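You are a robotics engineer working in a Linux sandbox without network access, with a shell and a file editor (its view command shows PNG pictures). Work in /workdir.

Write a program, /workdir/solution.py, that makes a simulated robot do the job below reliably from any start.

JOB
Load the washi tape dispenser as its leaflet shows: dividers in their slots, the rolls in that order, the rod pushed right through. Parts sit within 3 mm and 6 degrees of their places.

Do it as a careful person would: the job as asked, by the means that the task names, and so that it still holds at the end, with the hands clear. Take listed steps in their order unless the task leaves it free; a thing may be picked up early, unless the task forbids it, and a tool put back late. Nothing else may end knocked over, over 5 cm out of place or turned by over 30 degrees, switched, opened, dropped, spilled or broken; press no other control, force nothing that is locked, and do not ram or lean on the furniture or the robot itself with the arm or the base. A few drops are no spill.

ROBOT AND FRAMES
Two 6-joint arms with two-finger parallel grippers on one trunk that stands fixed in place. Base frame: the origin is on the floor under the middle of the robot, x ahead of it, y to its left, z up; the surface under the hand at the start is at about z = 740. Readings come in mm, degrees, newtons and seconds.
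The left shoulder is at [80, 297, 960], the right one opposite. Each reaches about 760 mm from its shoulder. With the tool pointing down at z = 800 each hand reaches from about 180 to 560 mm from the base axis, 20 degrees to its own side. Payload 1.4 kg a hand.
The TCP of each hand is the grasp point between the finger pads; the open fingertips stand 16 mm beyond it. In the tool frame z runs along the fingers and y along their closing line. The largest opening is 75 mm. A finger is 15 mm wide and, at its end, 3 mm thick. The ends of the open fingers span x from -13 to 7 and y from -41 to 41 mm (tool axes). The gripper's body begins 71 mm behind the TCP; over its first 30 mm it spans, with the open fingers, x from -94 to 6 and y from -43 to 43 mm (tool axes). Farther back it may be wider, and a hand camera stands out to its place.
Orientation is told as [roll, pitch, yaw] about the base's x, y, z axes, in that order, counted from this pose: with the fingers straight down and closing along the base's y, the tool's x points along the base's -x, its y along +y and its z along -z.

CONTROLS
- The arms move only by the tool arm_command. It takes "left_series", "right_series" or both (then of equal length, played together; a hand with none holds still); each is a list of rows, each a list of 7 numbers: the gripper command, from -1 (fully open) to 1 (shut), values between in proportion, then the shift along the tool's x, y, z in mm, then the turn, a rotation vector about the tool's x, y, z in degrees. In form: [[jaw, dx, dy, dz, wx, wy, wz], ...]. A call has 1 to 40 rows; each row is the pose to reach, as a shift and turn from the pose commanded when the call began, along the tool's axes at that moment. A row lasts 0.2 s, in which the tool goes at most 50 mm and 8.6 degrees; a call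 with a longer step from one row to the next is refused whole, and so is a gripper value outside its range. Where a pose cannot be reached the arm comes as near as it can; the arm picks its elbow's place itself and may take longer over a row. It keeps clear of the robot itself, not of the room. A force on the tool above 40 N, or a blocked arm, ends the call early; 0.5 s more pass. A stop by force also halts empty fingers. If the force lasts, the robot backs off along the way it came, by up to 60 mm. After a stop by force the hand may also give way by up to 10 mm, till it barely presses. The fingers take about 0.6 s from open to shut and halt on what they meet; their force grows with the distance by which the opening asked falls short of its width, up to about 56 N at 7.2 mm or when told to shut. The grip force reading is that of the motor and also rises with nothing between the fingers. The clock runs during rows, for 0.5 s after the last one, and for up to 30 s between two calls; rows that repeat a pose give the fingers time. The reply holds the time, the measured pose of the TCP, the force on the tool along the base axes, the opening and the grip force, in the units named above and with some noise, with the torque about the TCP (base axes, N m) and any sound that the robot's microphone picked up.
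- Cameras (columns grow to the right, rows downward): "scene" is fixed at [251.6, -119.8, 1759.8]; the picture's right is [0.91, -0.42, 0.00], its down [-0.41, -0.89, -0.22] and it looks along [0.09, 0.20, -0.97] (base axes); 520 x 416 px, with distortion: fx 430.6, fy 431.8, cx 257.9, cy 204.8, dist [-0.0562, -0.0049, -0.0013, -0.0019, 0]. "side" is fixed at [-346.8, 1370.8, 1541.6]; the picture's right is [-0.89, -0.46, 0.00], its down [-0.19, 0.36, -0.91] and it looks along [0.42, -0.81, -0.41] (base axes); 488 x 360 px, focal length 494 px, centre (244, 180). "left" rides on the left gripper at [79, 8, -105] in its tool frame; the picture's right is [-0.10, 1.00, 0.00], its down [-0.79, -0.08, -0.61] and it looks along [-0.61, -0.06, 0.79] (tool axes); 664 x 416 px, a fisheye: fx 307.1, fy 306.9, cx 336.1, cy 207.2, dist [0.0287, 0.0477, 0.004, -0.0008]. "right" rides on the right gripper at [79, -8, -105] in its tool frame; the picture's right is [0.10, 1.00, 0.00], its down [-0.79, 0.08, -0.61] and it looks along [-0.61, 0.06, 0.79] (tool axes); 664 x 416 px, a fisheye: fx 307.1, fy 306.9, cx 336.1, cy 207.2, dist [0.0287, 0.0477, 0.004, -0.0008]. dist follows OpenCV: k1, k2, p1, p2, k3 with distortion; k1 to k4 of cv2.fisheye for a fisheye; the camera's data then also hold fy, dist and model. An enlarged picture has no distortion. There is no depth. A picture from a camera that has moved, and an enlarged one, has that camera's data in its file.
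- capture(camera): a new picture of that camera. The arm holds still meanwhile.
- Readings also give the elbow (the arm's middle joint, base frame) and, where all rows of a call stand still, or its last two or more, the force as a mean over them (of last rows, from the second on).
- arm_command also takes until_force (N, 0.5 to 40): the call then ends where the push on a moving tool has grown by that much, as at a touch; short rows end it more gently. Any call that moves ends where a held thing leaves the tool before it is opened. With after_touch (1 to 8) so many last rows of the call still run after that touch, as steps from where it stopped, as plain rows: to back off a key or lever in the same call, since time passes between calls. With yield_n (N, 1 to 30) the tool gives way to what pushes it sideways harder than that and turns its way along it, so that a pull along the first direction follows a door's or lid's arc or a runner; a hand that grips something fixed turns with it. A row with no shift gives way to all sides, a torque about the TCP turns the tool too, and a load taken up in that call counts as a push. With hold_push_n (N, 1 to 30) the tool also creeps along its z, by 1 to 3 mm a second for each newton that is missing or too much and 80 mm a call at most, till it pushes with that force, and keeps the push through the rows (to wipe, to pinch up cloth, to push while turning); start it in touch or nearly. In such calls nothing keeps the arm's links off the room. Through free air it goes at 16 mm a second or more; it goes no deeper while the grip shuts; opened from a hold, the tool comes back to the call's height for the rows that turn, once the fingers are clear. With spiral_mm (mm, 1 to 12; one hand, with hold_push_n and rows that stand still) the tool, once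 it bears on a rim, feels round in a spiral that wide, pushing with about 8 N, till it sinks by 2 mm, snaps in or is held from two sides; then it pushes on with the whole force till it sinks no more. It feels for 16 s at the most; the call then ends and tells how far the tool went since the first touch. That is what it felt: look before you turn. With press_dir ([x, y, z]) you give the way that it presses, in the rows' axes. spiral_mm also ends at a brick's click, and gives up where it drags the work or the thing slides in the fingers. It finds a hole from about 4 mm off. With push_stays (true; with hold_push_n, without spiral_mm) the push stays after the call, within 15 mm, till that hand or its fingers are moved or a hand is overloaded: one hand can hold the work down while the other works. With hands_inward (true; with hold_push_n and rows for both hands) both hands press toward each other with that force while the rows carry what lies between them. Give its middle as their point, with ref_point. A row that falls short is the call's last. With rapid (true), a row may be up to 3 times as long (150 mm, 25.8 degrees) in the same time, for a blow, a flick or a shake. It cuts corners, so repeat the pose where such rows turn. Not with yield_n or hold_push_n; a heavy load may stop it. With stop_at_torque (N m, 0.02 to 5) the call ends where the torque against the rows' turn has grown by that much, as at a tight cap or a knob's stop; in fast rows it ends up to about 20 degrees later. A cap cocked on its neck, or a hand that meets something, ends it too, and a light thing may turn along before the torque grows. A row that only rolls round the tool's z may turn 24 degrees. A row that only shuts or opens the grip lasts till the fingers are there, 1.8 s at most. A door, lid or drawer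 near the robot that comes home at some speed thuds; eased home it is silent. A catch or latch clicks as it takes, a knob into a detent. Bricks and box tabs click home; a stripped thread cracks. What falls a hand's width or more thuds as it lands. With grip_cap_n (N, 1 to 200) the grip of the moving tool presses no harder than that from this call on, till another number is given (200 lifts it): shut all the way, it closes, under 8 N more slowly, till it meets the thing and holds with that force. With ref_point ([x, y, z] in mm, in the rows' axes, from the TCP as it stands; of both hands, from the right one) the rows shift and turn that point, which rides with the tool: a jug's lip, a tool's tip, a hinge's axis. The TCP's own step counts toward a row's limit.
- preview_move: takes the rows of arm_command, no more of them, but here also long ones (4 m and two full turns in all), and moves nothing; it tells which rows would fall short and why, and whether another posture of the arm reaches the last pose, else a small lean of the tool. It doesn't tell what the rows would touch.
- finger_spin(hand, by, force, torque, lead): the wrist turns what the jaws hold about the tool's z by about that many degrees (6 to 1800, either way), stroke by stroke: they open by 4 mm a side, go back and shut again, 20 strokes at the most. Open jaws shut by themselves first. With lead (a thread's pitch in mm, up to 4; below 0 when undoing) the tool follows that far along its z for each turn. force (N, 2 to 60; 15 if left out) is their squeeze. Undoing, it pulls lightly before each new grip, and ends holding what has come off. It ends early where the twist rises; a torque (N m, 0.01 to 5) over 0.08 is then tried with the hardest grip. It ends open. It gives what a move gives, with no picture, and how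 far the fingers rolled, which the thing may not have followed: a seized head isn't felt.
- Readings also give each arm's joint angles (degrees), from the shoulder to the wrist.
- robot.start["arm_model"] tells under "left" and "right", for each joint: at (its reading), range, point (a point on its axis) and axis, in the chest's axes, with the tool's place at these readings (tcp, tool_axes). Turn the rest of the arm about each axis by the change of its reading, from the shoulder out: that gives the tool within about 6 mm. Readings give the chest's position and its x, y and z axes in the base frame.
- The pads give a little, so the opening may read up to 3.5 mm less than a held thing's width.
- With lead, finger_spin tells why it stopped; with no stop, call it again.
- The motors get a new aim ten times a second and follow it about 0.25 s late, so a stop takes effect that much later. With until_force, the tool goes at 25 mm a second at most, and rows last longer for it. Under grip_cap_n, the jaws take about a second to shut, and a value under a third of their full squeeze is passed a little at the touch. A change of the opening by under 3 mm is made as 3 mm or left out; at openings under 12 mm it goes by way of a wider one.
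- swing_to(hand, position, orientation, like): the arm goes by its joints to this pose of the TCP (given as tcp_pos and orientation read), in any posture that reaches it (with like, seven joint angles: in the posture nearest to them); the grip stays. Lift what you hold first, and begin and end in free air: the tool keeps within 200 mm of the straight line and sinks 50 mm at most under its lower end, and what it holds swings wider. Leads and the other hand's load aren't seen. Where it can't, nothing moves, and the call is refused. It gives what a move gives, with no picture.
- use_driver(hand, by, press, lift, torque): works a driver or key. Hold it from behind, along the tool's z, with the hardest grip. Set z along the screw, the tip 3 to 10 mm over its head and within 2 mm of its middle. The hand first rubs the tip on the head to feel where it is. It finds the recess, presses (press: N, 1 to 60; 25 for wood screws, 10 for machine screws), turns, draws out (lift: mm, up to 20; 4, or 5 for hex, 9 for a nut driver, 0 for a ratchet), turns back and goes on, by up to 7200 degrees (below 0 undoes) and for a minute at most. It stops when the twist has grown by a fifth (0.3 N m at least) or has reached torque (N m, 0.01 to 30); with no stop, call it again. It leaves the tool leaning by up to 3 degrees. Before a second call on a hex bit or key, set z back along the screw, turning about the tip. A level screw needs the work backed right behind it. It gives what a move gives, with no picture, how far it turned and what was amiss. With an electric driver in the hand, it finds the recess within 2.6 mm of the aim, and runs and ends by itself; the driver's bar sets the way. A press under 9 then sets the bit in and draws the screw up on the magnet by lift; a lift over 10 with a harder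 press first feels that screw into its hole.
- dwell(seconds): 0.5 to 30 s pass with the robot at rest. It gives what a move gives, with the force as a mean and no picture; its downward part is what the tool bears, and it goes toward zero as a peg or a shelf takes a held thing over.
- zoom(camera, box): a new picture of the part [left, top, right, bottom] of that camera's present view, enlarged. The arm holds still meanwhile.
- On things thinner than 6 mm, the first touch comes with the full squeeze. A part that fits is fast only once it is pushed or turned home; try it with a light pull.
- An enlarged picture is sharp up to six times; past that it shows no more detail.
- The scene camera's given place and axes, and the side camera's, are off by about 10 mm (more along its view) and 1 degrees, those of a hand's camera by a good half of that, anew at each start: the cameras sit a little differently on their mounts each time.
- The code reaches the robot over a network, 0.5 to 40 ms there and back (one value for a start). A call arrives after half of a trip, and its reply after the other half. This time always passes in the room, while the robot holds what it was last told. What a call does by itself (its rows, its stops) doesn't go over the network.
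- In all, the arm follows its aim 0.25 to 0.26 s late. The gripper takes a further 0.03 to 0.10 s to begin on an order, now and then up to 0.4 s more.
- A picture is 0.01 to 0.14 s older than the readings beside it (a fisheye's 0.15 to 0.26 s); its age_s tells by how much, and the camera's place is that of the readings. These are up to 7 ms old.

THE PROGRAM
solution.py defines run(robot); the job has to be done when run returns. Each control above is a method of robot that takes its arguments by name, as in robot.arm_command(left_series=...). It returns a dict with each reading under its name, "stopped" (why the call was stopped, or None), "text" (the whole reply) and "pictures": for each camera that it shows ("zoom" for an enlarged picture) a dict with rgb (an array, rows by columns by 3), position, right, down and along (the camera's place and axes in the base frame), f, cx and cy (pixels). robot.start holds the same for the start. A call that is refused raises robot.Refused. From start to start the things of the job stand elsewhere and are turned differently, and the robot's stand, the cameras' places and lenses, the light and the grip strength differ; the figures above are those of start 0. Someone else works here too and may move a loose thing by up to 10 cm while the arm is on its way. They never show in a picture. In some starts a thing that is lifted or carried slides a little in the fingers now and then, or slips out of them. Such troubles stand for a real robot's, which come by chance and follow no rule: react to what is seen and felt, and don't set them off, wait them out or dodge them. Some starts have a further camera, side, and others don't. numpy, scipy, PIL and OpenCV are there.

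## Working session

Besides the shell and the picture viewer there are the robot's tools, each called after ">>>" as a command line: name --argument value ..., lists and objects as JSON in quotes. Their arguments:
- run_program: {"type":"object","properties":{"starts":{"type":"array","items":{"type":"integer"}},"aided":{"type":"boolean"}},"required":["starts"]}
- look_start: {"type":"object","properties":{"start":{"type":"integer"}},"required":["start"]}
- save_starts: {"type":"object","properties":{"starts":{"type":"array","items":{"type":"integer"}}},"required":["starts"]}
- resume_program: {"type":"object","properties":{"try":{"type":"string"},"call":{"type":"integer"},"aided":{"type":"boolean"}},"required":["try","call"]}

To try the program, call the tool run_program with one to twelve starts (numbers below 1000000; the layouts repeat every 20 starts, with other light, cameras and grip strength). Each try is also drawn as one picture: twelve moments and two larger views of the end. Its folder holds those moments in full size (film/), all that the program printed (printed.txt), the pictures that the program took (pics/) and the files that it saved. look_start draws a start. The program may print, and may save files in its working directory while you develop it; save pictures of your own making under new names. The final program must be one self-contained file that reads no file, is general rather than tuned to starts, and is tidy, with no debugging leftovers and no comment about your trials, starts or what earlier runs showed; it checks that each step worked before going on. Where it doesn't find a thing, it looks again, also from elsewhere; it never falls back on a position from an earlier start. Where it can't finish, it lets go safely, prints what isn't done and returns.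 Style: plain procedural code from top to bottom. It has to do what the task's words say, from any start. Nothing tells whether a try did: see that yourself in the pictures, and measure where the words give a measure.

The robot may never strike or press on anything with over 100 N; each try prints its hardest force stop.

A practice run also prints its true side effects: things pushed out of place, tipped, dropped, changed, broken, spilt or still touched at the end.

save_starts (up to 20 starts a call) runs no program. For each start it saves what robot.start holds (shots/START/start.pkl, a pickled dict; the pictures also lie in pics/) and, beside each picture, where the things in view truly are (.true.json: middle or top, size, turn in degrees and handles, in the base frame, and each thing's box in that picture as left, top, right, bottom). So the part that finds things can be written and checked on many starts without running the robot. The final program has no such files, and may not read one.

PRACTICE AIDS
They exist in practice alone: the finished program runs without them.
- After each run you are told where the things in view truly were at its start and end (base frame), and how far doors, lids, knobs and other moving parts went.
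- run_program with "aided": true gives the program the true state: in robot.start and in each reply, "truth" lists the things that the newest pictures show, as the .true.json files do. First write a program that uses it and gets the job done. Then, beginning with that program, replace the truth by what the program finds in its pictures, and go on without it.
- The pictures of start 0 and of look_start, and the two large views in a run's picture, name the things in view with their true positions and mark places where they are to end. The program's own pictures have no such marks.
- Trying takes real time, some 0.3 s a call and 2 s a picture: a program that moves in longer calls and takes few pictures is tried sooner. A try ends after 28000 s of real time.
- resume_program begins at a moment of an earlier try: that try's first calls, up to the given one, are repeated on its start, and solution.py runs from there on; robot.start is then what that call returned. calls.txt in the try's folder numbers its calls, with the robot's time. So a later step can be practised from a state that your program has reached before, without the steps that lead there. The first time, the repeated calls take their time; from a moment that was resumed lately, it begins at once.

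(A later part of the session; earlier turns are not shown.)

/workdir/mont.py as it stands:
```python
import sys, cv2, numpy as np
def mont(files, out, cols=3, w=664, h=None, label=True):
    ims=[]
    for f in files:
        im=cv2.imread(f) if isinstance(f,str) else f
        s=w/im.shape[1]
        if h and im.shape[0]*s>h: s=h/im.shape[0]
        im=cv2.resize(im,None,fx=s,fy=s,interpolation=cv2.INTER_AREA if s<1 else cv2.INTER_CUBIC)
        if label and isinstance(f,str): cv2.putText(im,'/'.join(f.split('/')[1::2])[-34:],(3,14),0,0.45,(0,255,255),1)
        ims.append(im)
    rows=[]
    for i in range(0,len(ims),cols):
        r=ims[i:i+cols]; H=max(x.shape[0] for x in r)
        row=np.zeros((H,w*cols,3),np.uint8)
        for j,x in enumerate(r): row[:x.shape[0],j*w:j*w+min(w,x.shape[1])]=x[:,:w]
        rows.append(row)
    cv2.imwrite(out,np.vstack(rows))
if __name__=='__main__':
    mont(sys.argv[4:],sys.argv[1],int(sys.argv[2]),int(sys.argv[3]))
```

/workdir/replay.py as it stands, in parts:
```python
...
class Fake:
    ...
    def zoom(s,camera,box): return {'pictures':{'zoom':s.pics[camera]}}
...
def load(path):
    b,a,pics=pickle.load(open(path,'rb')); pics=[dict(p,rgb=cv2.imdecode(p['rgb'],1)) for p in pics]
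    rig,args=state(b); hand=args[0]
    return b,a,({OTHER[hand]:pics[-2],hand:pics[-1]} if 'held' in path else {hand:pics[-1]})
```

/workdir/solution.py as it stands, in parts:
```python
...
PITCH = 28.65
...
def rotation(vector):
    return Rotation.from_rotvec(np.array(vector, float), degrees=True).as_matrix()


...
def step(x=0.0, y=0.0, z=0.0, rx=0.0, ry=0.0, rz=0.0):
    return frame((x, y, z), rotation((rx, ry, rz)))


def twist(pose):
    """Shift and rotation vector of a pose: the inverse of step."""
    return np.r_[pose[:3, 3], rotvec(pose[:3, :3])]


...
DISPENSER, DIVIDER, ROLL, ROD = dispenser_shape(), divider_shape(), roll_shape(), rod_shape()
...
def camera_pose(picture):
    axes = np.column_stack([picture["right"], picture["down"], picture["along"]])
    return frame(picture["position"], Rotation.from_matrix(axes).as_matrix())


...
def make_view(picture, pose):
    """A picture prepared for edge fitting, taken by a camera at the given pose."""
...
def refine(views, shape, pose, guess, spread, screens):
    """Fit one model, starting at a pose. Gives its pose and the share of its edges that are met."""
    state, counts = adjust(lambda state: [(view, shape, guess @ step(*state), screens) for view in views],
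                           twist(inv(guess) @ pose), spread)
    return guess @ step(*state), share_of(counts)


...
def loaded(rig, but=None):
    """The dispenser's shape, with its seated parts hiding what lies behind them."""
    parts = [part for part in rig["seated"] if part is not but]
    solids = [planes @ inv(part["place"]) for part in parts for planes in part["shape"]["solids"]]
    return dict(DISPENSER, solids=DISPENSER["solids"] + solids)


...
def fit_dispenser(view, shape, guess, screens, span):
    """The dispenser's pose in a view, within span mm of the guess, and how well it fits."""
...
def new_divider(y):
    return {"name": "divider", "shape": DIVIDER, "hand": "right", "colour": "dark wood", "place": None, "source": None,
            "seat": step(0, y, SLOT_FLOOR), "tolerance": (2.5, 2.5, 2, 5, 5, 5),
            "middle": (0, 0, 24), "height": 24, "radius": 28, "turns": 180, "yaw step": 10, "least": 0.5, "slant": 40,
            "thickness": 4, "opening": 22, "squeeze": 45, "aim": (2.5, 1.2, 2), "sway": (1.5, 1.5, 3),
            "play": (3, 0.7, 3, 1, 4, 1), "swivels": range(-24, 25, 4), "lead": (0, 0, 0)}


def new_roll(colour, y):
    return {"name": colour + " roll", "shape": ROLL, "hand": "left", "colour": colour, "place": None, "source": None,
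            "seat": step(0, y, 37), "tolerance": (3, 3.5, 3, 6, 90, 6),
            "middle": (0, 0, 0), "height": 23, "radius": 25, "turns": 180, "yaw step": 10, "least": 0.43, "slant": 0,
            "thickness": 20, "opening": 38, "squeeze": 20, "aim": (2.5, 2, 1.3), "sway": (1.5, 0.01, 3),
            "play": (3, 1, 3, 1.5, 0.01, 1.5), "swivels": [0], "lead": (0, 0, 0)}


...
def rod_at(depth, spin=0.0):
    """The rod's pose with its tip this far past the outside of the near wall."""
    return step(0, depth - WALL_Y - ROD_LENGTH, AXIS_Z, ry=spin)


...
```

View /tmp/a.png

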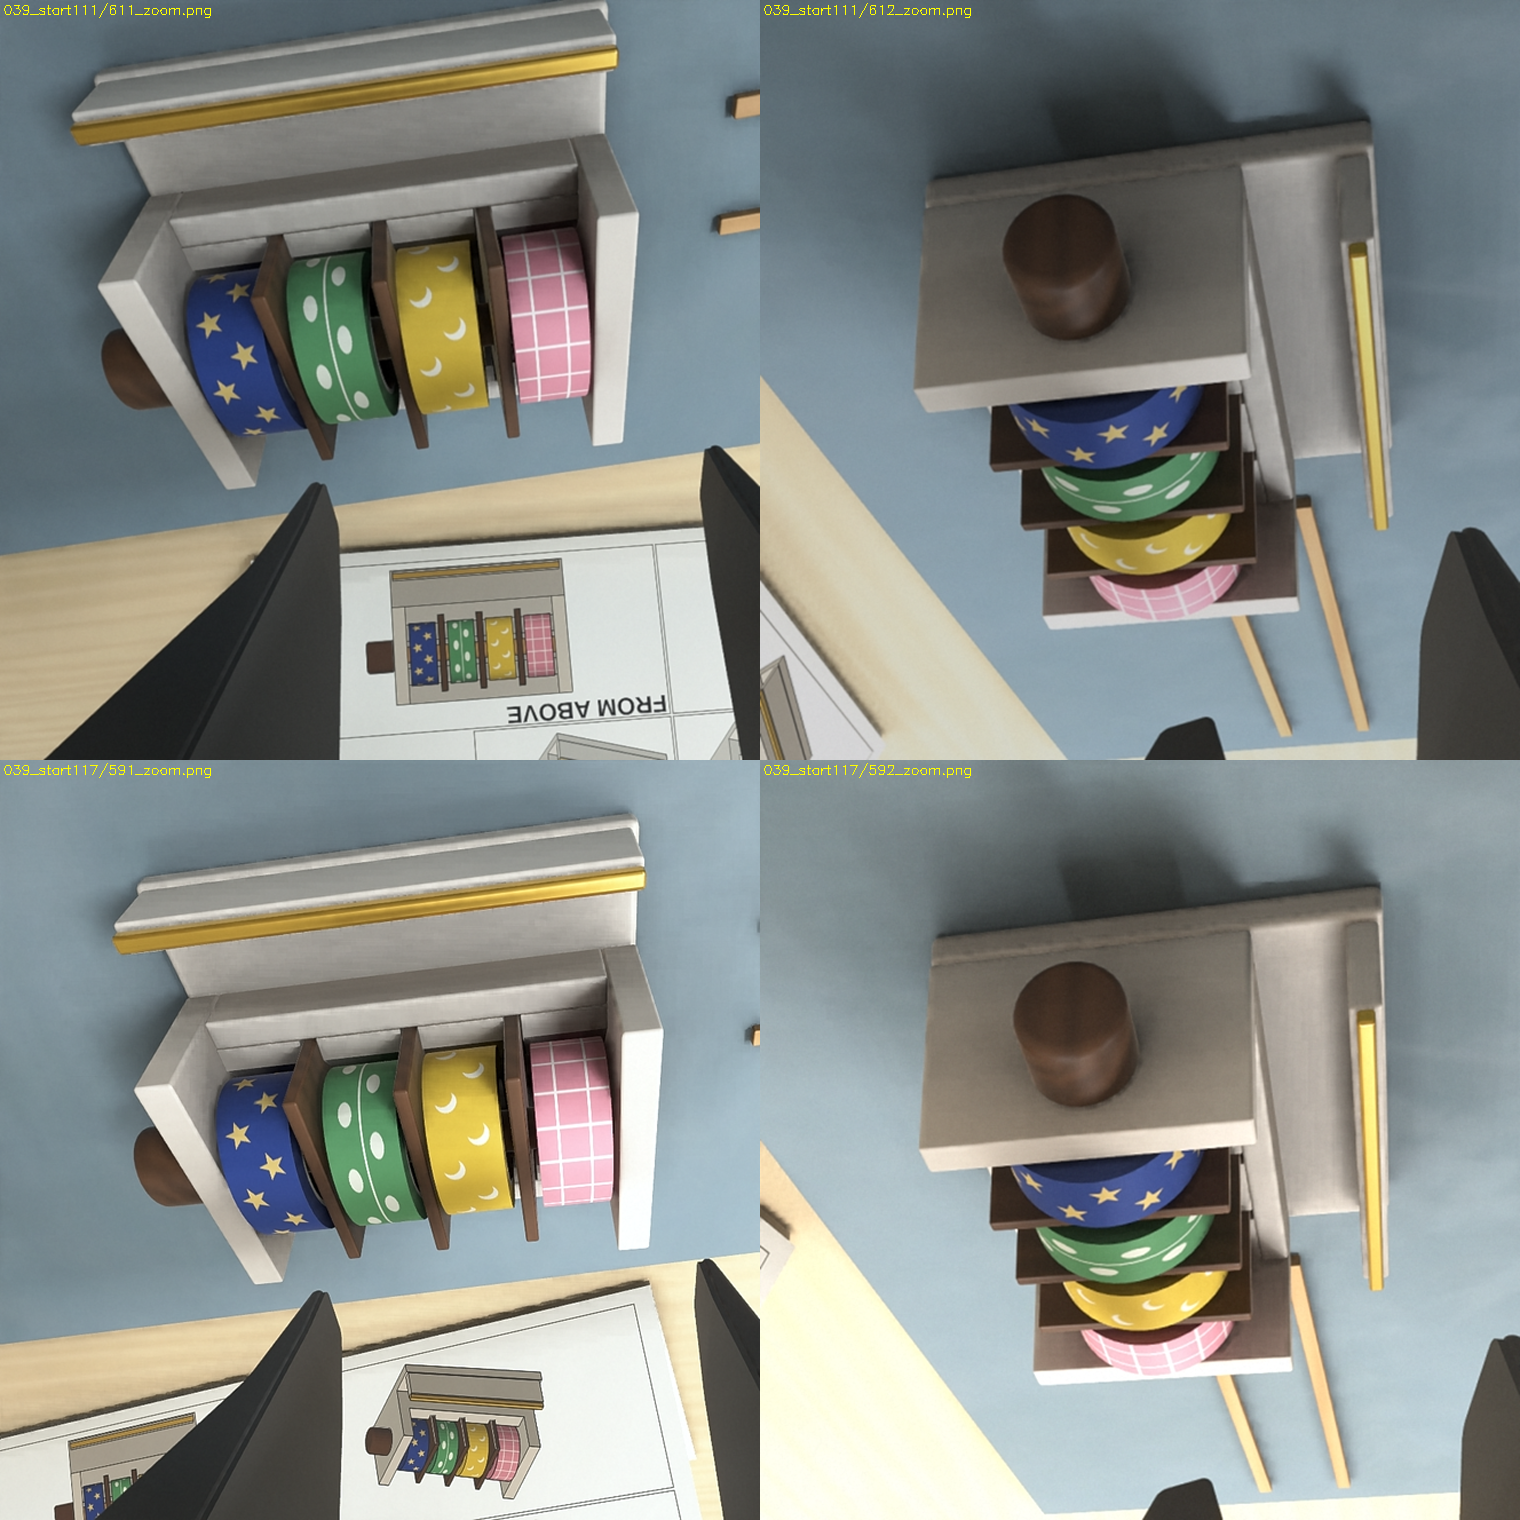

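```bash
cd /workdir && cat > t32.py <<'EOF'
import json,glob,sys,cv2,numpy as np
from solution import *
from multiprocessing import Pool
def one(job):
    run,(x,y,yaw)=job; cv2.setNumThreads(1)
    D=step(x,y,748,rz=yaw); parts=[new_divider(v) for v in (PITCH,0,-PITCH)]+[new_roll(c,b*PITCH) for c,b in zip(('pink','yellow','green','blue'),(1.5,.5,-.5,-1.5))]
    for p in parts: p['place']=p['seat']
    rig={'seated':parts}; views=[]
    for f in sorted(glob.glob(run+'/pics/*zoom.png'))[-2:]:
        pic=json.load(open(f[:-3]+'json')); pic['rgb']=cv2.imread(f)[:,:,::-1].copy(); v=make_view(pic,camera_pose(pic))
        found,share=fit_dispenser(v,loaded(rig),D,[],45); v['pose']=D@inv(found)@v['pose']; views.append(v); print(run,'dispenser share',round(share,2))
    for p in parts[3:]:
        seat=D@p['seat']; fits=[refine(views,ROLL,seat@step(0,dy,0,rz=rz),seat,(2,2,2,5,.01,8),[(loaded(rig,p),D)]) for dy in (-1.5,0,1.5) for rz in (-6,0,6)]
        pose,share=max(fits,key=lambda f:f[1]); print(run,p['name'],round(share,2),twist(inv(seat)@pose).round(1))
    seat=D@rod_at(125); pose,share=refine(views,ROD,seat,seat,(2,3,2,3,.01,3),[(loaded(rig),D)]); print(run,'rod',round(share,2),twist(inv(seat)@pose).round(1))
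for j in [('runs/039_start111',(371,61,-2)),('runs/039_start117',(419,9,-3))]: one(j)
EOF
python3 t32.py; ls runs/039_start112/pics | grep -v zoom | grep png | tr '\n' ' '
```

```text
runs/039_start111 dispenser share 0.69
runs/039_start111 dispenser share 0.7
runs/039_start111 pink roll 0.78 [ 0.4  0.6  0.5  0.7 -0.   0.9]
runs/039_start111 yellow roll 0.74 [-0.2 -0.7  0.6 -1.1 -0.  -1.3]
runs/039_start111 green roll 0.74 [-0.4 -0.5  0.   0.2  0.   0.1]
runs/039_start111 blue roll 0.69 [ 0.1  1.   0.5  0.1 -0.   0.6]
runs/039_start111 rod 0.62 [ 0.5  0.4 -0.8  1.4 -0.   0.7]
runs/039_start117 dispenser share 0.72
runs/039_start117 dispenser share 0.69
runs/039_start117 pink roll 0.82 [ 0.4 -0.4 -0.1 -0.5 -0.  -0.6]
runs/039_start117 yellow roll 0.78 [-0.3 -0.6  0.   0.4  0.   0.3]
runs/039_start117 green roll 0.83 [ 0.6  0.4  0.1  0.2 -0.   0.1]
runs/039_start117 blue roll 0.8 [ 0.2 -0.   0.5  0.1  0.   0.1]
runs/039_start117 rod 0.66 [-0.3  0.6  0.4  0.3  0.  -0.1]
000_left.png 000_right.png 000_scene.png 000_side.png 005_left.png 008_left.png 021_right.png 026_right.png 085_right.png 160_right.png 229_left.png 281_left.png 332_left.png 411_left.png 467_right.png 
```

>>> run_program --starts '[123,124,125,126,127,128,129,130]'

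```text
start 123: the program ran to its end; ended at 520 s after 515 calls; force stops 1, the hardest at 40 N; side effects: none; picture: runs/040_start123/film.png
truly, at the start (base frame, mm): wooden divider middle [384.0, -304.0, 772.0], turned -90.0 degrees; wooden divider middle [384.0, -344.0, 772.0], turned -90.0 degrees; wooden divider middle [384.0, -384.0, 772.0], turned -90.0 degrees; pink washi roll middle [354.0, 92.0, 771.0], turned 0.0 degrees; yellow washi roll middle [354.0, 196.0, 771.0], turned 0.0 degrees; green washi roll middle [354.0, 40.0, 771.0], turned 0.0 degrees; blue washi roll middle [354.0, 144.0, 771.0], turned 0.0 degrees; knobbed rod middle [249.0, -341.0, 766.0], turned 1.0 degrees; tape dispenser middle [350.0, -84.0, 776.0], turned -90.0 degrees; tape project board middle [334.0, -104.0, 753.0], turned -90.0 degrees; dispenser leaflet middle [662.0, -58.0, 873.0], turned -99.0 degrees
truly, at the end (base frame, mm): wooden divider middle [368.0, -90.0, 780.0], turned -92.0 degrees; wooden divider middle [369.0, -61.0, 780.0], turned -92.0 degrees; wooden divider middle [367.0, -119.0, 780.0], turned -92.0 degrees; pink washi roll middle [369.0, -47.0, 785.0], turned -2.0 degrees; yellow washi roll middle [368.0, -74.0, 785.0], turned -1.0 degrees; green washi roll middle [367.0, -103.0, 785.0], turned -1.0 degrees; blue washi roll middle [366.0, -132.0, 785.0], turned 178.0 degrees; knobbed rod middle [367.0, -102.0, 785.0], turned -2.0 degrees; tape dispenser middle [354.0, -89.0, 776.0], turned -92.0 degrees; tape project board middle [335.0, -105.0, 753.0], turned -90.0 degrees; dispenser leaflet middle [662.0, -58.0, 873.0], turned -99.0 degrees
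Done: the dispenser holds its dividers, the rolls pink, yellow, green, blue and the rod.

start 124: the program ran to its end; ended at 513 s after 496 calls; force stops 0; side effects: none; picture: runs/040_start124/film.png
truly, at the start (base frame, mm): wooden divider middle [384.0, -254.0, 772.0], turned -90.0 degrees; wooden divider middle [384.0, -294.0, 772.0], turned -90.0 degrees; wooden divider middle [384.0, -334.0, 772.0], turned -90.0 degrees; pink washi roll middle [354.0, 142.0, 771.0], turned 0.0 degrees; yellow washi roll middle [354.0, 246.0, 771.0], turned 0.0 degrees; green washi roll middle [354.0, 90.0, 771.0], turned 0.0 degrees; blue washi roll middle [354.0, 194.0, 771.0], turned 0.0 degrees; knobbed rod middle [249.0, -291.0, 766.0], turned 1.0 degrees; tape dispenser middle [350.0, -34.0, 776.0], turned -90.0 degrees; tape project board middle [334.0, -54.0, 753.0], turned -90.0 degrees; dispenser leaflet middle [621.0, -9.0, 873.0], turned -94.0 degrees
truly, at the end (base frame, mm): wooden divider middle [368.0, -69.0, 780.0], turned -92.0 degrees; wooden divider middle [371.0, -11.0, 780.0], turned -92.0 degrees; wooden divider middle [370.0, -40.0, 780.0], turned -92.0 degrees; pink washi roll middle [371.0, 3.0, 785.0], turned -2.0 degrees; yellow washi roll middle [370.0, -25.0, 785.0], turned 0.0 degrees; green washi roll middle [369.0, -53.0, 785.0], turned -2.0 degrees; blue washi roll middle [367.0, -82.0, 785.0], turned -2.0 degrees; knobbed rod middle [368.0, -52.0, 785.0], turned -2.0 degrees; tape dispenser middle [355.0, -39.0, 776.0], turned -92.0 degrees; tape project board middle [335.0, -55.0, 753.0], turned -90.0 degrees; dispenser leaflet middle [621.0, -9.0, 873.0], turned -94.0 degrees
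Done: the dispenser holds its dividers, the rolls pink, yellow, green, blue and the rod.

start 125: the program ran to its end; ended at 543 s after 524 calls; force stops 0; side effects: none; picture: runs/040_start125/film.png
truly, at the start (base frame, mm): wooden divider middle [384.0, -154.0, 772.0], turned -90.0 degrees; wooden divider middle [384.0, -194.0, 772.0], turned -90.0 degrees; wooden divider middle [384.0, -234.0, 772.0], turned -90.0 degrees; pink washi roll middle [354.0, 242.0, 771.0], turned 0.0 degrees; yellow washi roll middle [354.0, 346.0, 771.0], turned 0.0 degrees; green washi roll middle [354.0, 190.0, 771.0], turned 0.0 degrees; blue washi roll middle [354.0, 294.0, 771.0], turned 0.0 degrees; knobbed rod middle [249.0, -191.0, 766.0], turned 1.0 degrees; tape dispenser middle [350.0, 66.0, 776.0], turned -90.0 degrees; tape project board middle [334.0, 46.0, 753.0], turned -90.0 degrees; dispenser leaflet middle [646.0, 179.0, 873.0], turned -101.0 degrees; painting cloth middle [561.0, 557.0, 760.0], its own corners [[543.0, 554.0, 741.0], [502.0, 476.0, 747.0], [606.0, 527.0, 741.0], [655.0, 663.0, 758.0]], 29% lying open
truly, at the end (base frame, mm): wooden divider middle [370.0, 59.0, 780.0], turned -92.0 degrees; wooden divider middle [371.0, 89.0, 780.0], turned -92.0 degrees; wooden divider middle [369.0, 31.0, 780.0], turned -92.0 degrees; pink washi roll middle [371.0, 104.0, 785.0], turned -2.0 degrees; yellow washi roll middle [370.0, 74.0, 785.0], turned -2.0 degrees; green washi roll middle [369.0, 47.0, 785.0], turned -3.0 degrees; blue washi roll middle [369.0, 17.0, 785.0], turned -2.0 degrees; knobbed rod middle [369.0, 47.0, 785.0], turned 178.0 degrees; tape project board middle [335.0, 45.0, 753.0], turned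 -90.0 degrees; tape dispenser middle [356.0, 60.0, 776.0], turned -92.0 degrees; dispenser leaflet middle [646.0, 179.0, 873.0], turned -101.0 degrees; painting cloth middle [561.0, 557.0, 760.0], its own corners [[543.0, 554.0, 741.0], [502.0, 476.0, 747.0], [606.0, 527.0, 741.0], [655.0, 663.0, 758.0]], 29% lying open
Done: the dispenser holds its dividers, the rolls pink, yellow, green, blue and the rod.

start 126: the program ran to its end; ended at 513 s after 518 calls; force stops 0; side effects: none; picture: runs/040_start126/film.png
truly, at the start (base frame, mm): wooden divider middle [434.0, -204.0, 772.0], turned -90.0 degrees; wooden divider middle [434.0, -244.0, 772.0], turned -90.0 degrees; wooden divider middle [434.0, -284.0, 772.0], turned -90.0 degrees; pink washi roll middle [404.0, 192.0, 771.0], turned 0.0 degrees; yellow washi roll middle [404.0, 296.0, 771.0], turned 0.0 degrees; green washi roll middle [404.0, 140.0, 771.0], turned 0.0 degrees; blue washi roll middle [404.0, 244.0, 771.0], turned 0.0 degrees; knobbed rod middle [299.0, -241.0, 766.0], turned 1.0 degrees; tape dispenser middle [400.0, 16.0, 776.0], turned -90.0 degrees; tape project board middle [384.0, -4.0, 753.0], turned -90.0 degrees; dispenser leaflet middle [654.0, 28.0, 873.0], turned -94.0 degrees
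truly, at the end (base frame, mm): wooden divider middle [418.0, -20.0, 780.0], turned -92.0 degrees; wooden divider middle [420.0, 38.0, 780.0], turned -91.0 degrees; wooden divider middle [419.0, 9.0, 780.0], turned -92.0 degrees; pink washi roll middle [420.0, 51.0, 785.0], turned -2.0 degrees; yellow washi roll middle [419.0, 23.0, 785.0], turned -1.0 degrees; green washi roll middle [418.0, -5.0, 785.0], turned 179.0 degrees; blue washi roll middle [418.0, -35.0, 785.0], turned -2.0 degrees; knobbed rod middle [418.0, -4.0, 785.0], turned 179.0 degrees; tape dispenser middle [405.0, 9.0, 776.0], turned -92.0 degrees; tape project board middle [385.0, -6.0, 753.0], turned -90.0 degrees; dispenser leaflet middle [654.0, 28.0, 873.0], turned -94.0 degrees
Done: the dispenser holds its dividers, the rolls pink, yellow, green, blue and the rod.

start 127: the program ran to its end; ended at 512 s after 509 calls; force stops 0; side effects: none; picture: runs/040_start127/film.png
truly, at the start (base frame, mm): wooden divider middle [384.0, -254.0, 772.0], turned -90.0 degrees; wooden divider middle [384.0, -294.0, 772.0], turned -90.0 degrees; wooden divider middle [384.0, -334.0, 772.0], turned -90.0 degrees; pink washi roll middle [354.0, 142.0, 771.0], turned 0.0 degrees; yellow washi roll middle [354.0, 246.0, 771.0], turned 0.0 degrees; green washi roll middle [354.0, 90.0, 771.0], turned 0.0 degrees; blue washi roll middle [354.0, 194.0, 771.0], turned 0.0 degrees; knobbed rod middle [249.0, -291.0, 766.0], turned 1.0 degrees; tape dispenser middle [350.0, -34.0, 776.0], turned -90.0 degrees; tape project board middle [334.0, -54.0, 753.0], turned -90.0 degrees; dispenser leaflet middle [658.0, -118.0, 873.0], turned -77.0 degrees
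truly, at the end (base frame, mm): wooden divider middle [370.0, -12.0, 780.0], turned -91.0 degrees; wooden divider middle [369.0, -41.0, 780.0], turned -91.0 degrees; wooden divider middle [369.0, -70.0, 780.0], turned -91.0 degrees; pink washi roll middle [370.0, 1.0, 785.0], turned -1.0 degrees; yellow washi roll middle [369.0, -27.0, 785.0], turned 179.0 degrees; green washi roll middle [368.0, -53.0, 785.0], turned 10.0 degrees; blue washi roll middle [368.0, -84.0, 785.0], turned -1.0 degrees; knobbed rod middle [368.0, -53.0, 785.0], turned -1.0 degrees; tape dispenser middle [355.0, -41.0, 776.0], turned -91.0 degrees; tape project board middle [335.0, -56.0, 753.0], turned -90.0 degrees; dispenser leaflet middle [658.0, -118.0, 873.0], turned -77.0 degrees
Done: the dispenser holds its dividers, the rolls pink, yellow, green, blue and the rod.

start 128: the program ran to its end; ended at 564 s after 548 calls; force stops 0; side effects: none; picture: runs/040_start128/film.png
truly, at the start (base frame, mm): wooden divider middle [434.0, -304.0, 772.0], turned -90.0 degrees; wooden divider middle [434.0, -344.0, 772.0], turned -90.0 degrees; wooden divider middle [434.0, -384.0, 772.0], turned -90.0 degrees; pink washi roll middle [404.0, 92.0, 771.0], turned 0.0 degrees; yellow washi roll middle [404.0, 196.0, 771.0], turned 0.0 degrees; green washi roll middle [404.0, 40.0, 771.0], turned 0.0 degrees; blue washi roll middle [404.0, 144.0, 771.0], turned 0.0 degrees; knobbed rod middle [299.0, -341.0, 766.0], turned 1.0 degrees; tape dispenser middle [400.0, -84.0, 776.0], turned -90.0 degrees; tape project board middle [384.0, -104.0, 753.0], turned -90.0 degrees; painting cloth middle [611.0, 407.0, 760.0], its own corners [[593.0, 404.0, 741.0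], [552.0, 326.0, 747.0], [656.0, 377.0, 741.0], [706.0, 513.0, 758.0]], 29% lying open; address label middle [587.0, 632.0, 815.0], turned -90.0 degrees; label feeder middle [625.0, 632.0, 777.0], turned -90.0 degrees
truly, at the end (base frame, mm): wooden divider middle [421.0, -90.0, 780.0], turned -92.0 degrees; wooden divider middle [422.0, -61.0, 780.0], turned -92.0 degrees; wooden divider middle [420.0, -119.0, 780.0], turned -92.0 degrees; pink washi roll middle [422.0, -46.0, 785.0], turned 178.0 degrees; yellow washi roll middle [421.0, -75.0, 785.0], turned -2.0 degrees; green washi roll middle [420.0, -104.0, 785.0], turned 178.0 degrees; blue washi roll middle [419.0, -133.0, 785.0], turned 178.0 degrees; knobbed rod middle [420.0, -102.0, 785.0], turned -2.0 degrees; tape dispenser middle [406.0, -89.0, 776.0], turned -92.0 degrees; tape project board middle [385.0, -105.0, 753.0], turned -90.0 degrees; painting cloth middle [611.0, 407.0, 760.0], its own corners [[593.0, 404.0, 741.0], [552.0, 326.0, 747.0], [656.0, 377.0, 741.0], [706.0, 513.0, 758.0]], 29% lying open; address label middle [587.0, 632.0, 815.0], turned -90.0 degrees; label feeder middle [625.0, 632.0, 777.0], turned -90.0 degrees
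Done: the dispenser holds its dividers, the rolls pink, yellow, green, blue and the rod.

start 129: the program ran to its end; ended at 570 s after 537 calls; force stops 0; side effects: none; picture: runs/040_start129/film.png
truly, at the start (base frame, mm): wooden divider middle [484.0, -154.0, 772.0], turned -90.0 degrees; wooden divider middle [484.0, -194.0, 772.0], turned -90.0 degrees; wooden divider middle [484.0, -234.0, 772.0], turned -90.0 degrees; pink washi roll middle [454.0, 242.0, 771.0], turned 0.0 degrees; yellow washi roll middle [454.0, 346.0, 771.0], turned 0.0 degrees; green washi roll middle [454.0, 190.0, 771.0], turned 0.0 degrees; blue washi roll middle [454.0, 294.0, 771.0], turned 0.0 degrees; knobbed rod middle [349.0, -191.0, 766.0], turned 1.0 degrees; tape dispenser middle [450.0, 66.0, 776.0], turned -90.0 degrees; tape project board middle [434.0, 46.0, 753.0], turned -90.0 degrees
truly, at the end (base frame, mm): wooden divider middle [472.0, 92.0, 780.0], turned -92.0 degrees; wooden divider middle [472.0, 63.0, 780.0], turned -92.0 degrees; wooden divider middle [471.0, 35.0, 780.0], turned -92.0 degrees; pink washi roll middle [473.0, 108.0, 785.0], turned -3.0 degrees; yellow washi roll middle [471.0, 77.0, 785.0], turned 179.0 degrees; green washi roll middle [470.0, 50.0, 785.0], turned -1.0 degrees; blue washi roll middle [470.0, 20.0, 785.0], turned 6.0 degrees; knobbed rod middle [470.0, 50.0, 785.0], turned -2.0 degrees; tape dispenser middle [457.0, 63.0, 776.0], turned -92.0 degrees; tape project board middle [436.0, 45.0, 753.0], turned -90.0 degrees
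Done: the dispenser holds its dividers, the rolls pink, yellow, green, blue and the rod.

start 130: the program ran to its end; ended at 566 s after 549 calls; force stops 0; side effects: none; picture: runs/040_start130/film.png
truly, at the start (base frame, mm): wooden divider middle [384.0, -254.0, 772.0], turned -90.0 degrees; wooden divider middle [384.0, -294.0, 772.0], turned -90.0 degrees; wooden divider middle [384.0, -334.0, 772.0], turned -90.0 degrees; pink washi roll middle [354.0, 142.0, 771.0], turned 0.0 degrees; yellow washi roll middle [354.0, 246.0, 771.0], turned 0.0 degrees; green washi roll middle [354.0, 90.0, 771.0], turned 0.0 degrees; blue washi roll middle [354.0, 194.0, 771.0], turned 0.0 degrees; knobbed rod middle [249.0, -291.0, 766.0], turned 1.0 degrees; tape dispenser middle [350.0, -34.0, 776.0], turned -90.0 degrees; tape project board middle [334.0, -54.0, 753.0], turned -90.0 degrees; dispenser leaflet middle [659.0, 31.0, 873.0], turned -105.0 degrees
truly, at the end (base frame, mm): wooden divider middle [371.0, -41.0, 780.0], turned -91.0 degrees; wooden divider middle [371.0, -12.0, 780.0], turned -91.0 degrees; wooden divider middle [370.0, -70.0, 780.0], turned -92.0 degrees; pink washi roll middle [371.0, 3.0, 785.0], turned 1.0 degrees; yellow washi roll middle [371.0, -27.0, 785.0], turned -1.0 degrees; green washi roll middle [370.0, -55.0, 785.0], turned 0.0 degrees; blue washi roll middle [369.0, -84.0, 785.0], turned -1.0 degrees; knobbed rod middle [370.0, -54.0, 785.0], turned -1.0 degrees; tape dispenser middle [356.0, -41.0, 776.0], turned -91.0 degrees; tape project board middle [336.0, -56.0, 753.0], turned -90.0 degrees; dispenser leaflet middle [659.0, 31.0, 873.0], turned -105.0 degrees
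Done: the dispenser holds its dividers, the rolls pink, yellow, green, blue and the rod.
```

```bash
cd /workdir && cmp solution.py final_v3.py && cat > t33.py <<'EOF'
import json,glob,cv2,numpy as np
from solution import *
from multiprocessing import Pool
# reported final places: dispenser middle (or None), yaw, dividers, rolls, rod
R={111:((357,61),-2,[(370,32),(372,90),(371,61)],[(373,104),(371,75),(369,45),(369,18)],(370,48)),
112:((458,-41),-1,[(473,-13),(471,-70),(472,-41)],[(473,4),(471,-25),(471,-55),(471,-84)],(471,-54)),
113:(None,-2,[(519,-19),(520,10),(521,39)],[(521,53),(520,23),(518,-6),(518,-34)],(519,-3)),
114:((456,60),-2,[(469,31),(470,59),(471,88)],[(471,102),(470,73),(469,44),(469,16)],(469,47)),
115:((354,60),-2,[(369,59),(370,88),(368,30)],[(370,102),(368,73),(368,43),(367,16)],(368,47)),
116:((356,109),-2,[(372,137),(370,108),(369,79)],[(372,150),(370,122),(370,95),(368,65)],(369,96)),
117:((405,10),-3,[(418,-20),(420,37),(419,9)],[(421,52),(419,23),(419,-5),(417,-34)],(418,-3)),
118:((455,60),-2,[(469,31),(470,89),(470,59)],[(470,101),(469,73),(469,44),(468,17)],(469,47)),
119:(None,-2,[(470,-71),(472,-14),(471,-42)],[(472,0),(471,-27),(470,-56),(469,-86)],(470,-55)),
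120:((357,61),-2,[(372,89),(371,60),(370,31)],[(372,103),(371,74),(370,45),(369,17)],(370,48)),
121:((406,13),-2,[(421,41),(420,12),(419,-16)],[(421,56),(420,27),(419,-3),(419,-29)],(419,0)),
122:((455,60),-2,[(469,31),(470,60),(471,89)],[(471,104),(470,74),(470,45),(468,17)],(469,47)),
123:((354,-89),-2,[(368,-90),(369,-61),(367,-119)],[(369,-47),(368,-74),(367,-103),(366,-132)],(367,-102)),
124:((355,-39),-2,[(368,-69),(371,-11),(370,-40)],[(371,3),(370,-25),(369,-53),(367,-82)],(368,-52)),
125:((356,60),-2,[(370,59),(371,89),(369,31)],[(371,104),(370,74),(369,47),(369,17)],(369,47)),
126:((405,9),-2,[(418,-20),(420,38),(419,9)],[(420,51),(419,23),(418,-5),(418,-35)],(418,-4)),
127:((355,-41),-1,[(370,-12),(369,-41),(369,-70)],[(370,1),(369,-27),(368,-53),(368,-84)],(368,-53)),
128:((406,-89),-2,[(421,-90),(422,-61),(420,-119)],[(422,-46),(421,-75),(420,-104),(419,-133)],(420,-102)),
129:((457,63),-2,[(472,92),(472,63),(471,35)],[(473,108),(471,77),(470,50),(470,20)],(470,50)),
130:((356,-41),-1,[(371,-41),(371,-12),(370,-70)],[(371,3),(371,-27),(370,-55),(369,-84)],(370,-54))}
def one(s):
    cv2.setNumThreads(1); M,yaw,div,rolls,rod=R[s]; A=rotation((0,0,yaw))[:2,:2]
    O=np.array(M)+A@(14.3,0) if M else np.mean(div,0); loc=lambda p:(np.array(p,float)-O)@A
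    err=max(norm(loc(sorted(div,key=lambda p:-p[1]))-[(0,28.65),(0,0),(0,-28.65)],axis=1).max(),norm(loc(rolls)-[(0,43),(0,14.3),(0,-14.3),(0,-43)],axis=1).max(),norm(loc(rod)-(0,-12.4)))
    D=step(*O,748,rz=yaw); parts=[new_divider(v) for v in (PITCH,0,-PITCH)]+[new_roll(c,b*PITCH) for c,b in zip(('pink','yellow','green','blue'),(1.5,.5,-.5,-1.5))]
    for p in parts: p['place']=p['seat']
    rig={'seated':parts}; views=[]; ds=[]
    for f in sorted(glob.glob(f'runs/0[34][09]_start{s}/pics/*zoom.png'))[-2:]:
        pic=json.load(open(f[:-3]+'json')); pic['rgb']=cv2.imread(f)[:,:,::-1].copy(); v=make_view(pic,camera_pose(pic))
        found,share=fit_dispenser(v,loaded(rig),D,[],45); v['pose']=D@inv(found)@v['pose']; views.append(v); ds.append(share)
    ang=[]
    for p in parts[3:]:
        seat=D@p['seat']; pose,share=max([refine(views,ROLL,seat@step(0,dy,0,rz=rz),seat,(2,2,2,5,.01,8),[(loaded(rig,p),D)]) for dy in (-1.5,0,1.5) for rz in (-8,0,8)],key=lambda f:f[1])
        ang.append(round(float(np.degrees(np.arccos((inv(seat)@pose)[1,1]))),1)); ds.append(share)
    return f'{s} worst place {err:.1f} mm; roll axes off by {ang}; lowest fit score {min(ds):.2f}'
if __name__=='__main__': print('\n'.join(Pool(2).map(one,R)))
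EOF
python3 t33.py; pick(){ for f in runs/039_start$1/pics/*.png; do n=$(basename $f | cut -d_ -f1); n=$((10#$n)); [ $n -ge $2 -a $n -le $3 ] && echo $f; done; }; python3 mont.py /tmp/a.png 8 195 $(pick 112 340 410 | head -40)
```

```text
111 worst place 2.2 mm; roll axes off by [1.1, 1.7, 0.3, 0.6]; lowest fit score 0.69
112 worst place 2.5 mm; roll axes off by [0.2, 0.8, 0.6, 0.4]; lowest fit score 0.67
113 worst place 2.3 mm; roll axes off by [0.4, 2.6, 0.6, 0.6]; lowest fit score 0.67
114 worst place 1.4 mm; roll axes off by [0.8, 1.6, 0.4, 0.2]; lowest fit score 0.67
115 worst place 2.2 mm; roll axes off by [1.8, 0.9, 0.5, 0.3]; lowest fit score 0.70
116 worst place 1.5 mm; roll axes off by [1.7, 0.5, 0.2, 0.2]; lowest fit score 0.68
117 worst place 1.2 mm; roll axes off by [0.8, 0.5, 0.3, 0.2]; lowest fit score 0.69
118 worst place 1.7 mm; roll axes off by [1.3, 0.4, 1.3, 0.2]; lowest fit score 0.67
119 worst place 1.2 mm; roll axes off by [1.2, 0.8, 0.9, 0.2]; lowest fit score 0.64
120 worst place 1.4 mm; roll axes off by [0.3, 2.3, 0.6, 0.3]; lowest fit score 0.67
121 worst place 1.5 mm; roll axes off by [1.7, 1.0, 0.5, 0.3]; lowest fit score 0.69
122 worst place 1.5 mm; roll axes off by [2.7, 0.3, 0.2, 0.2]; lowest fit score 0.65
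123 worst place 1.4 mm; roll axes off by [0.1, 0.6, 0.4, 0.3]; lowest fit score 0.68
124 worst place 0.9 mm; roll axes off by [0.2, 2.2, 0.3, 0.2]; lowest fit score 0.67
125 worst place 2.0 mm; roll axes off by [2.4, 0.3, 0.7, 0.1]; lowest fit score 0.67
126 worst place 1.1 mm; roll axes off by [0.2, 0.2, 0.3, 0.1]; lowest fit score 0.69
127 worst place 2.8 mm; roll axes off by [1.1, 1.1, 0.9, 0.2]; lowest fit score 0.66
128 worst place 1.1 mm; roll axes off by [0.3, 0.7, 0.4, 0.3]; lowest fit score 0.66
129 worst place 2.5 mm; roll axes off by [0.6, 0.8, 0.5, 0.3]; lowest fit score 0.68
130 worst place 1.3 mm; roll axes off by [0.6, 2.7, 0.7, 0.4]; lowest fit score 0.68
```

View /tmp/a.png

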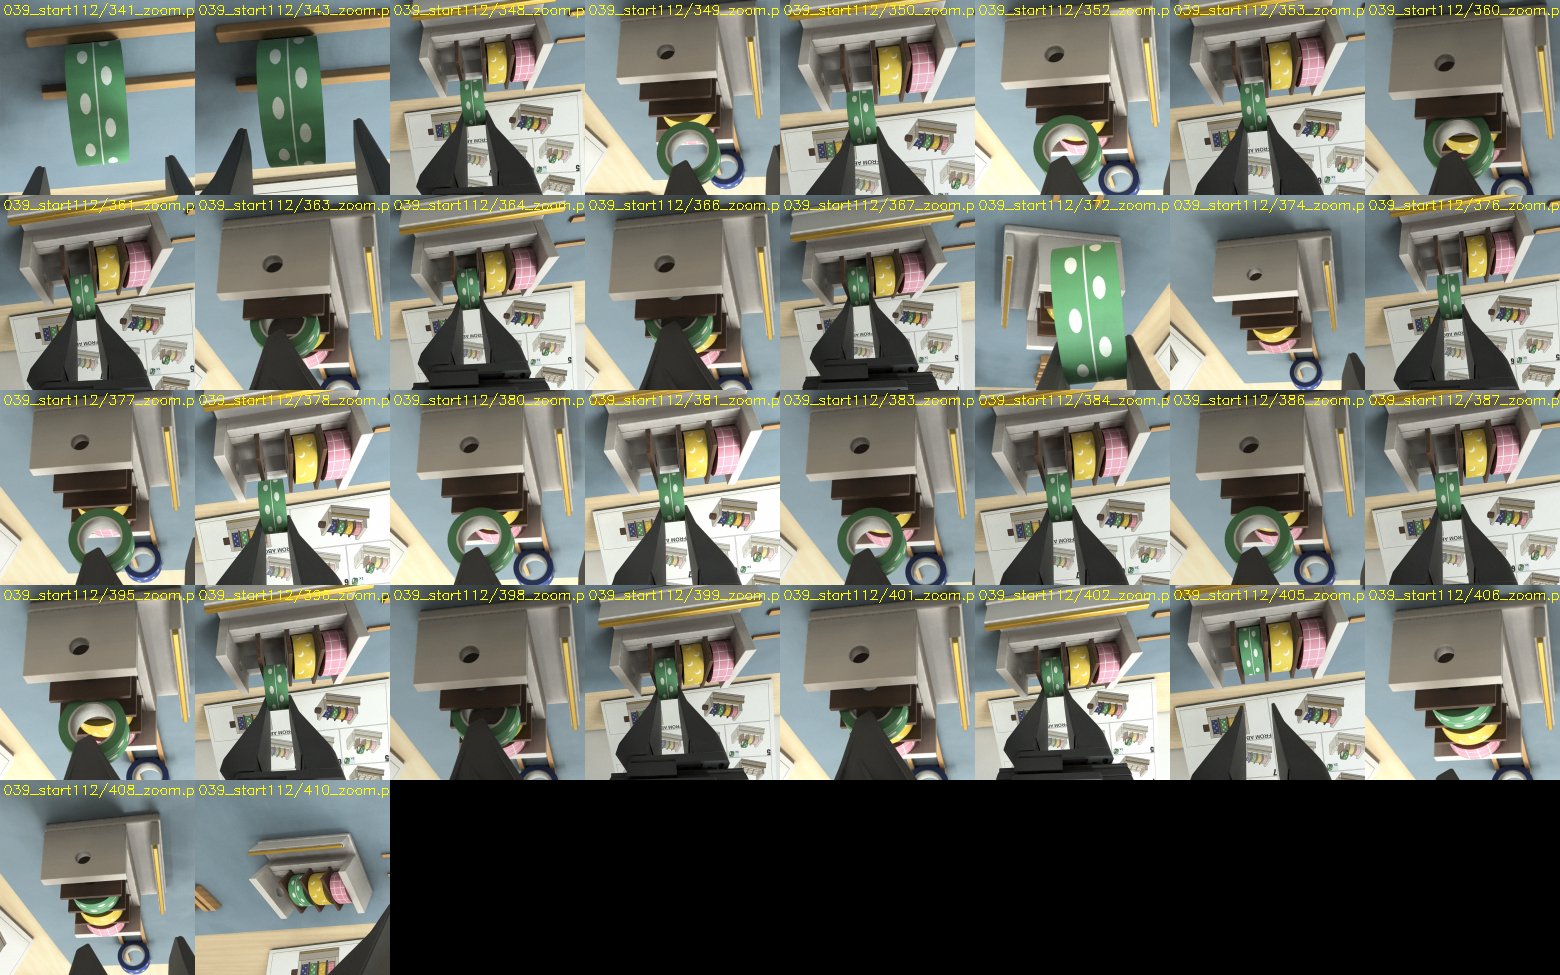

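```bash
cd /workdir && cmp solution.py final_v3.py && echo same && python3 -m py_compile solution.py && wc -l solution.py && grep -nE "open\(|truth|pickle|imwrite|imread|\.save\(" solution.py; ls runs | tail -3
```

```text
same
1511 solution.py
040_start128
040_start129
040_start130
```

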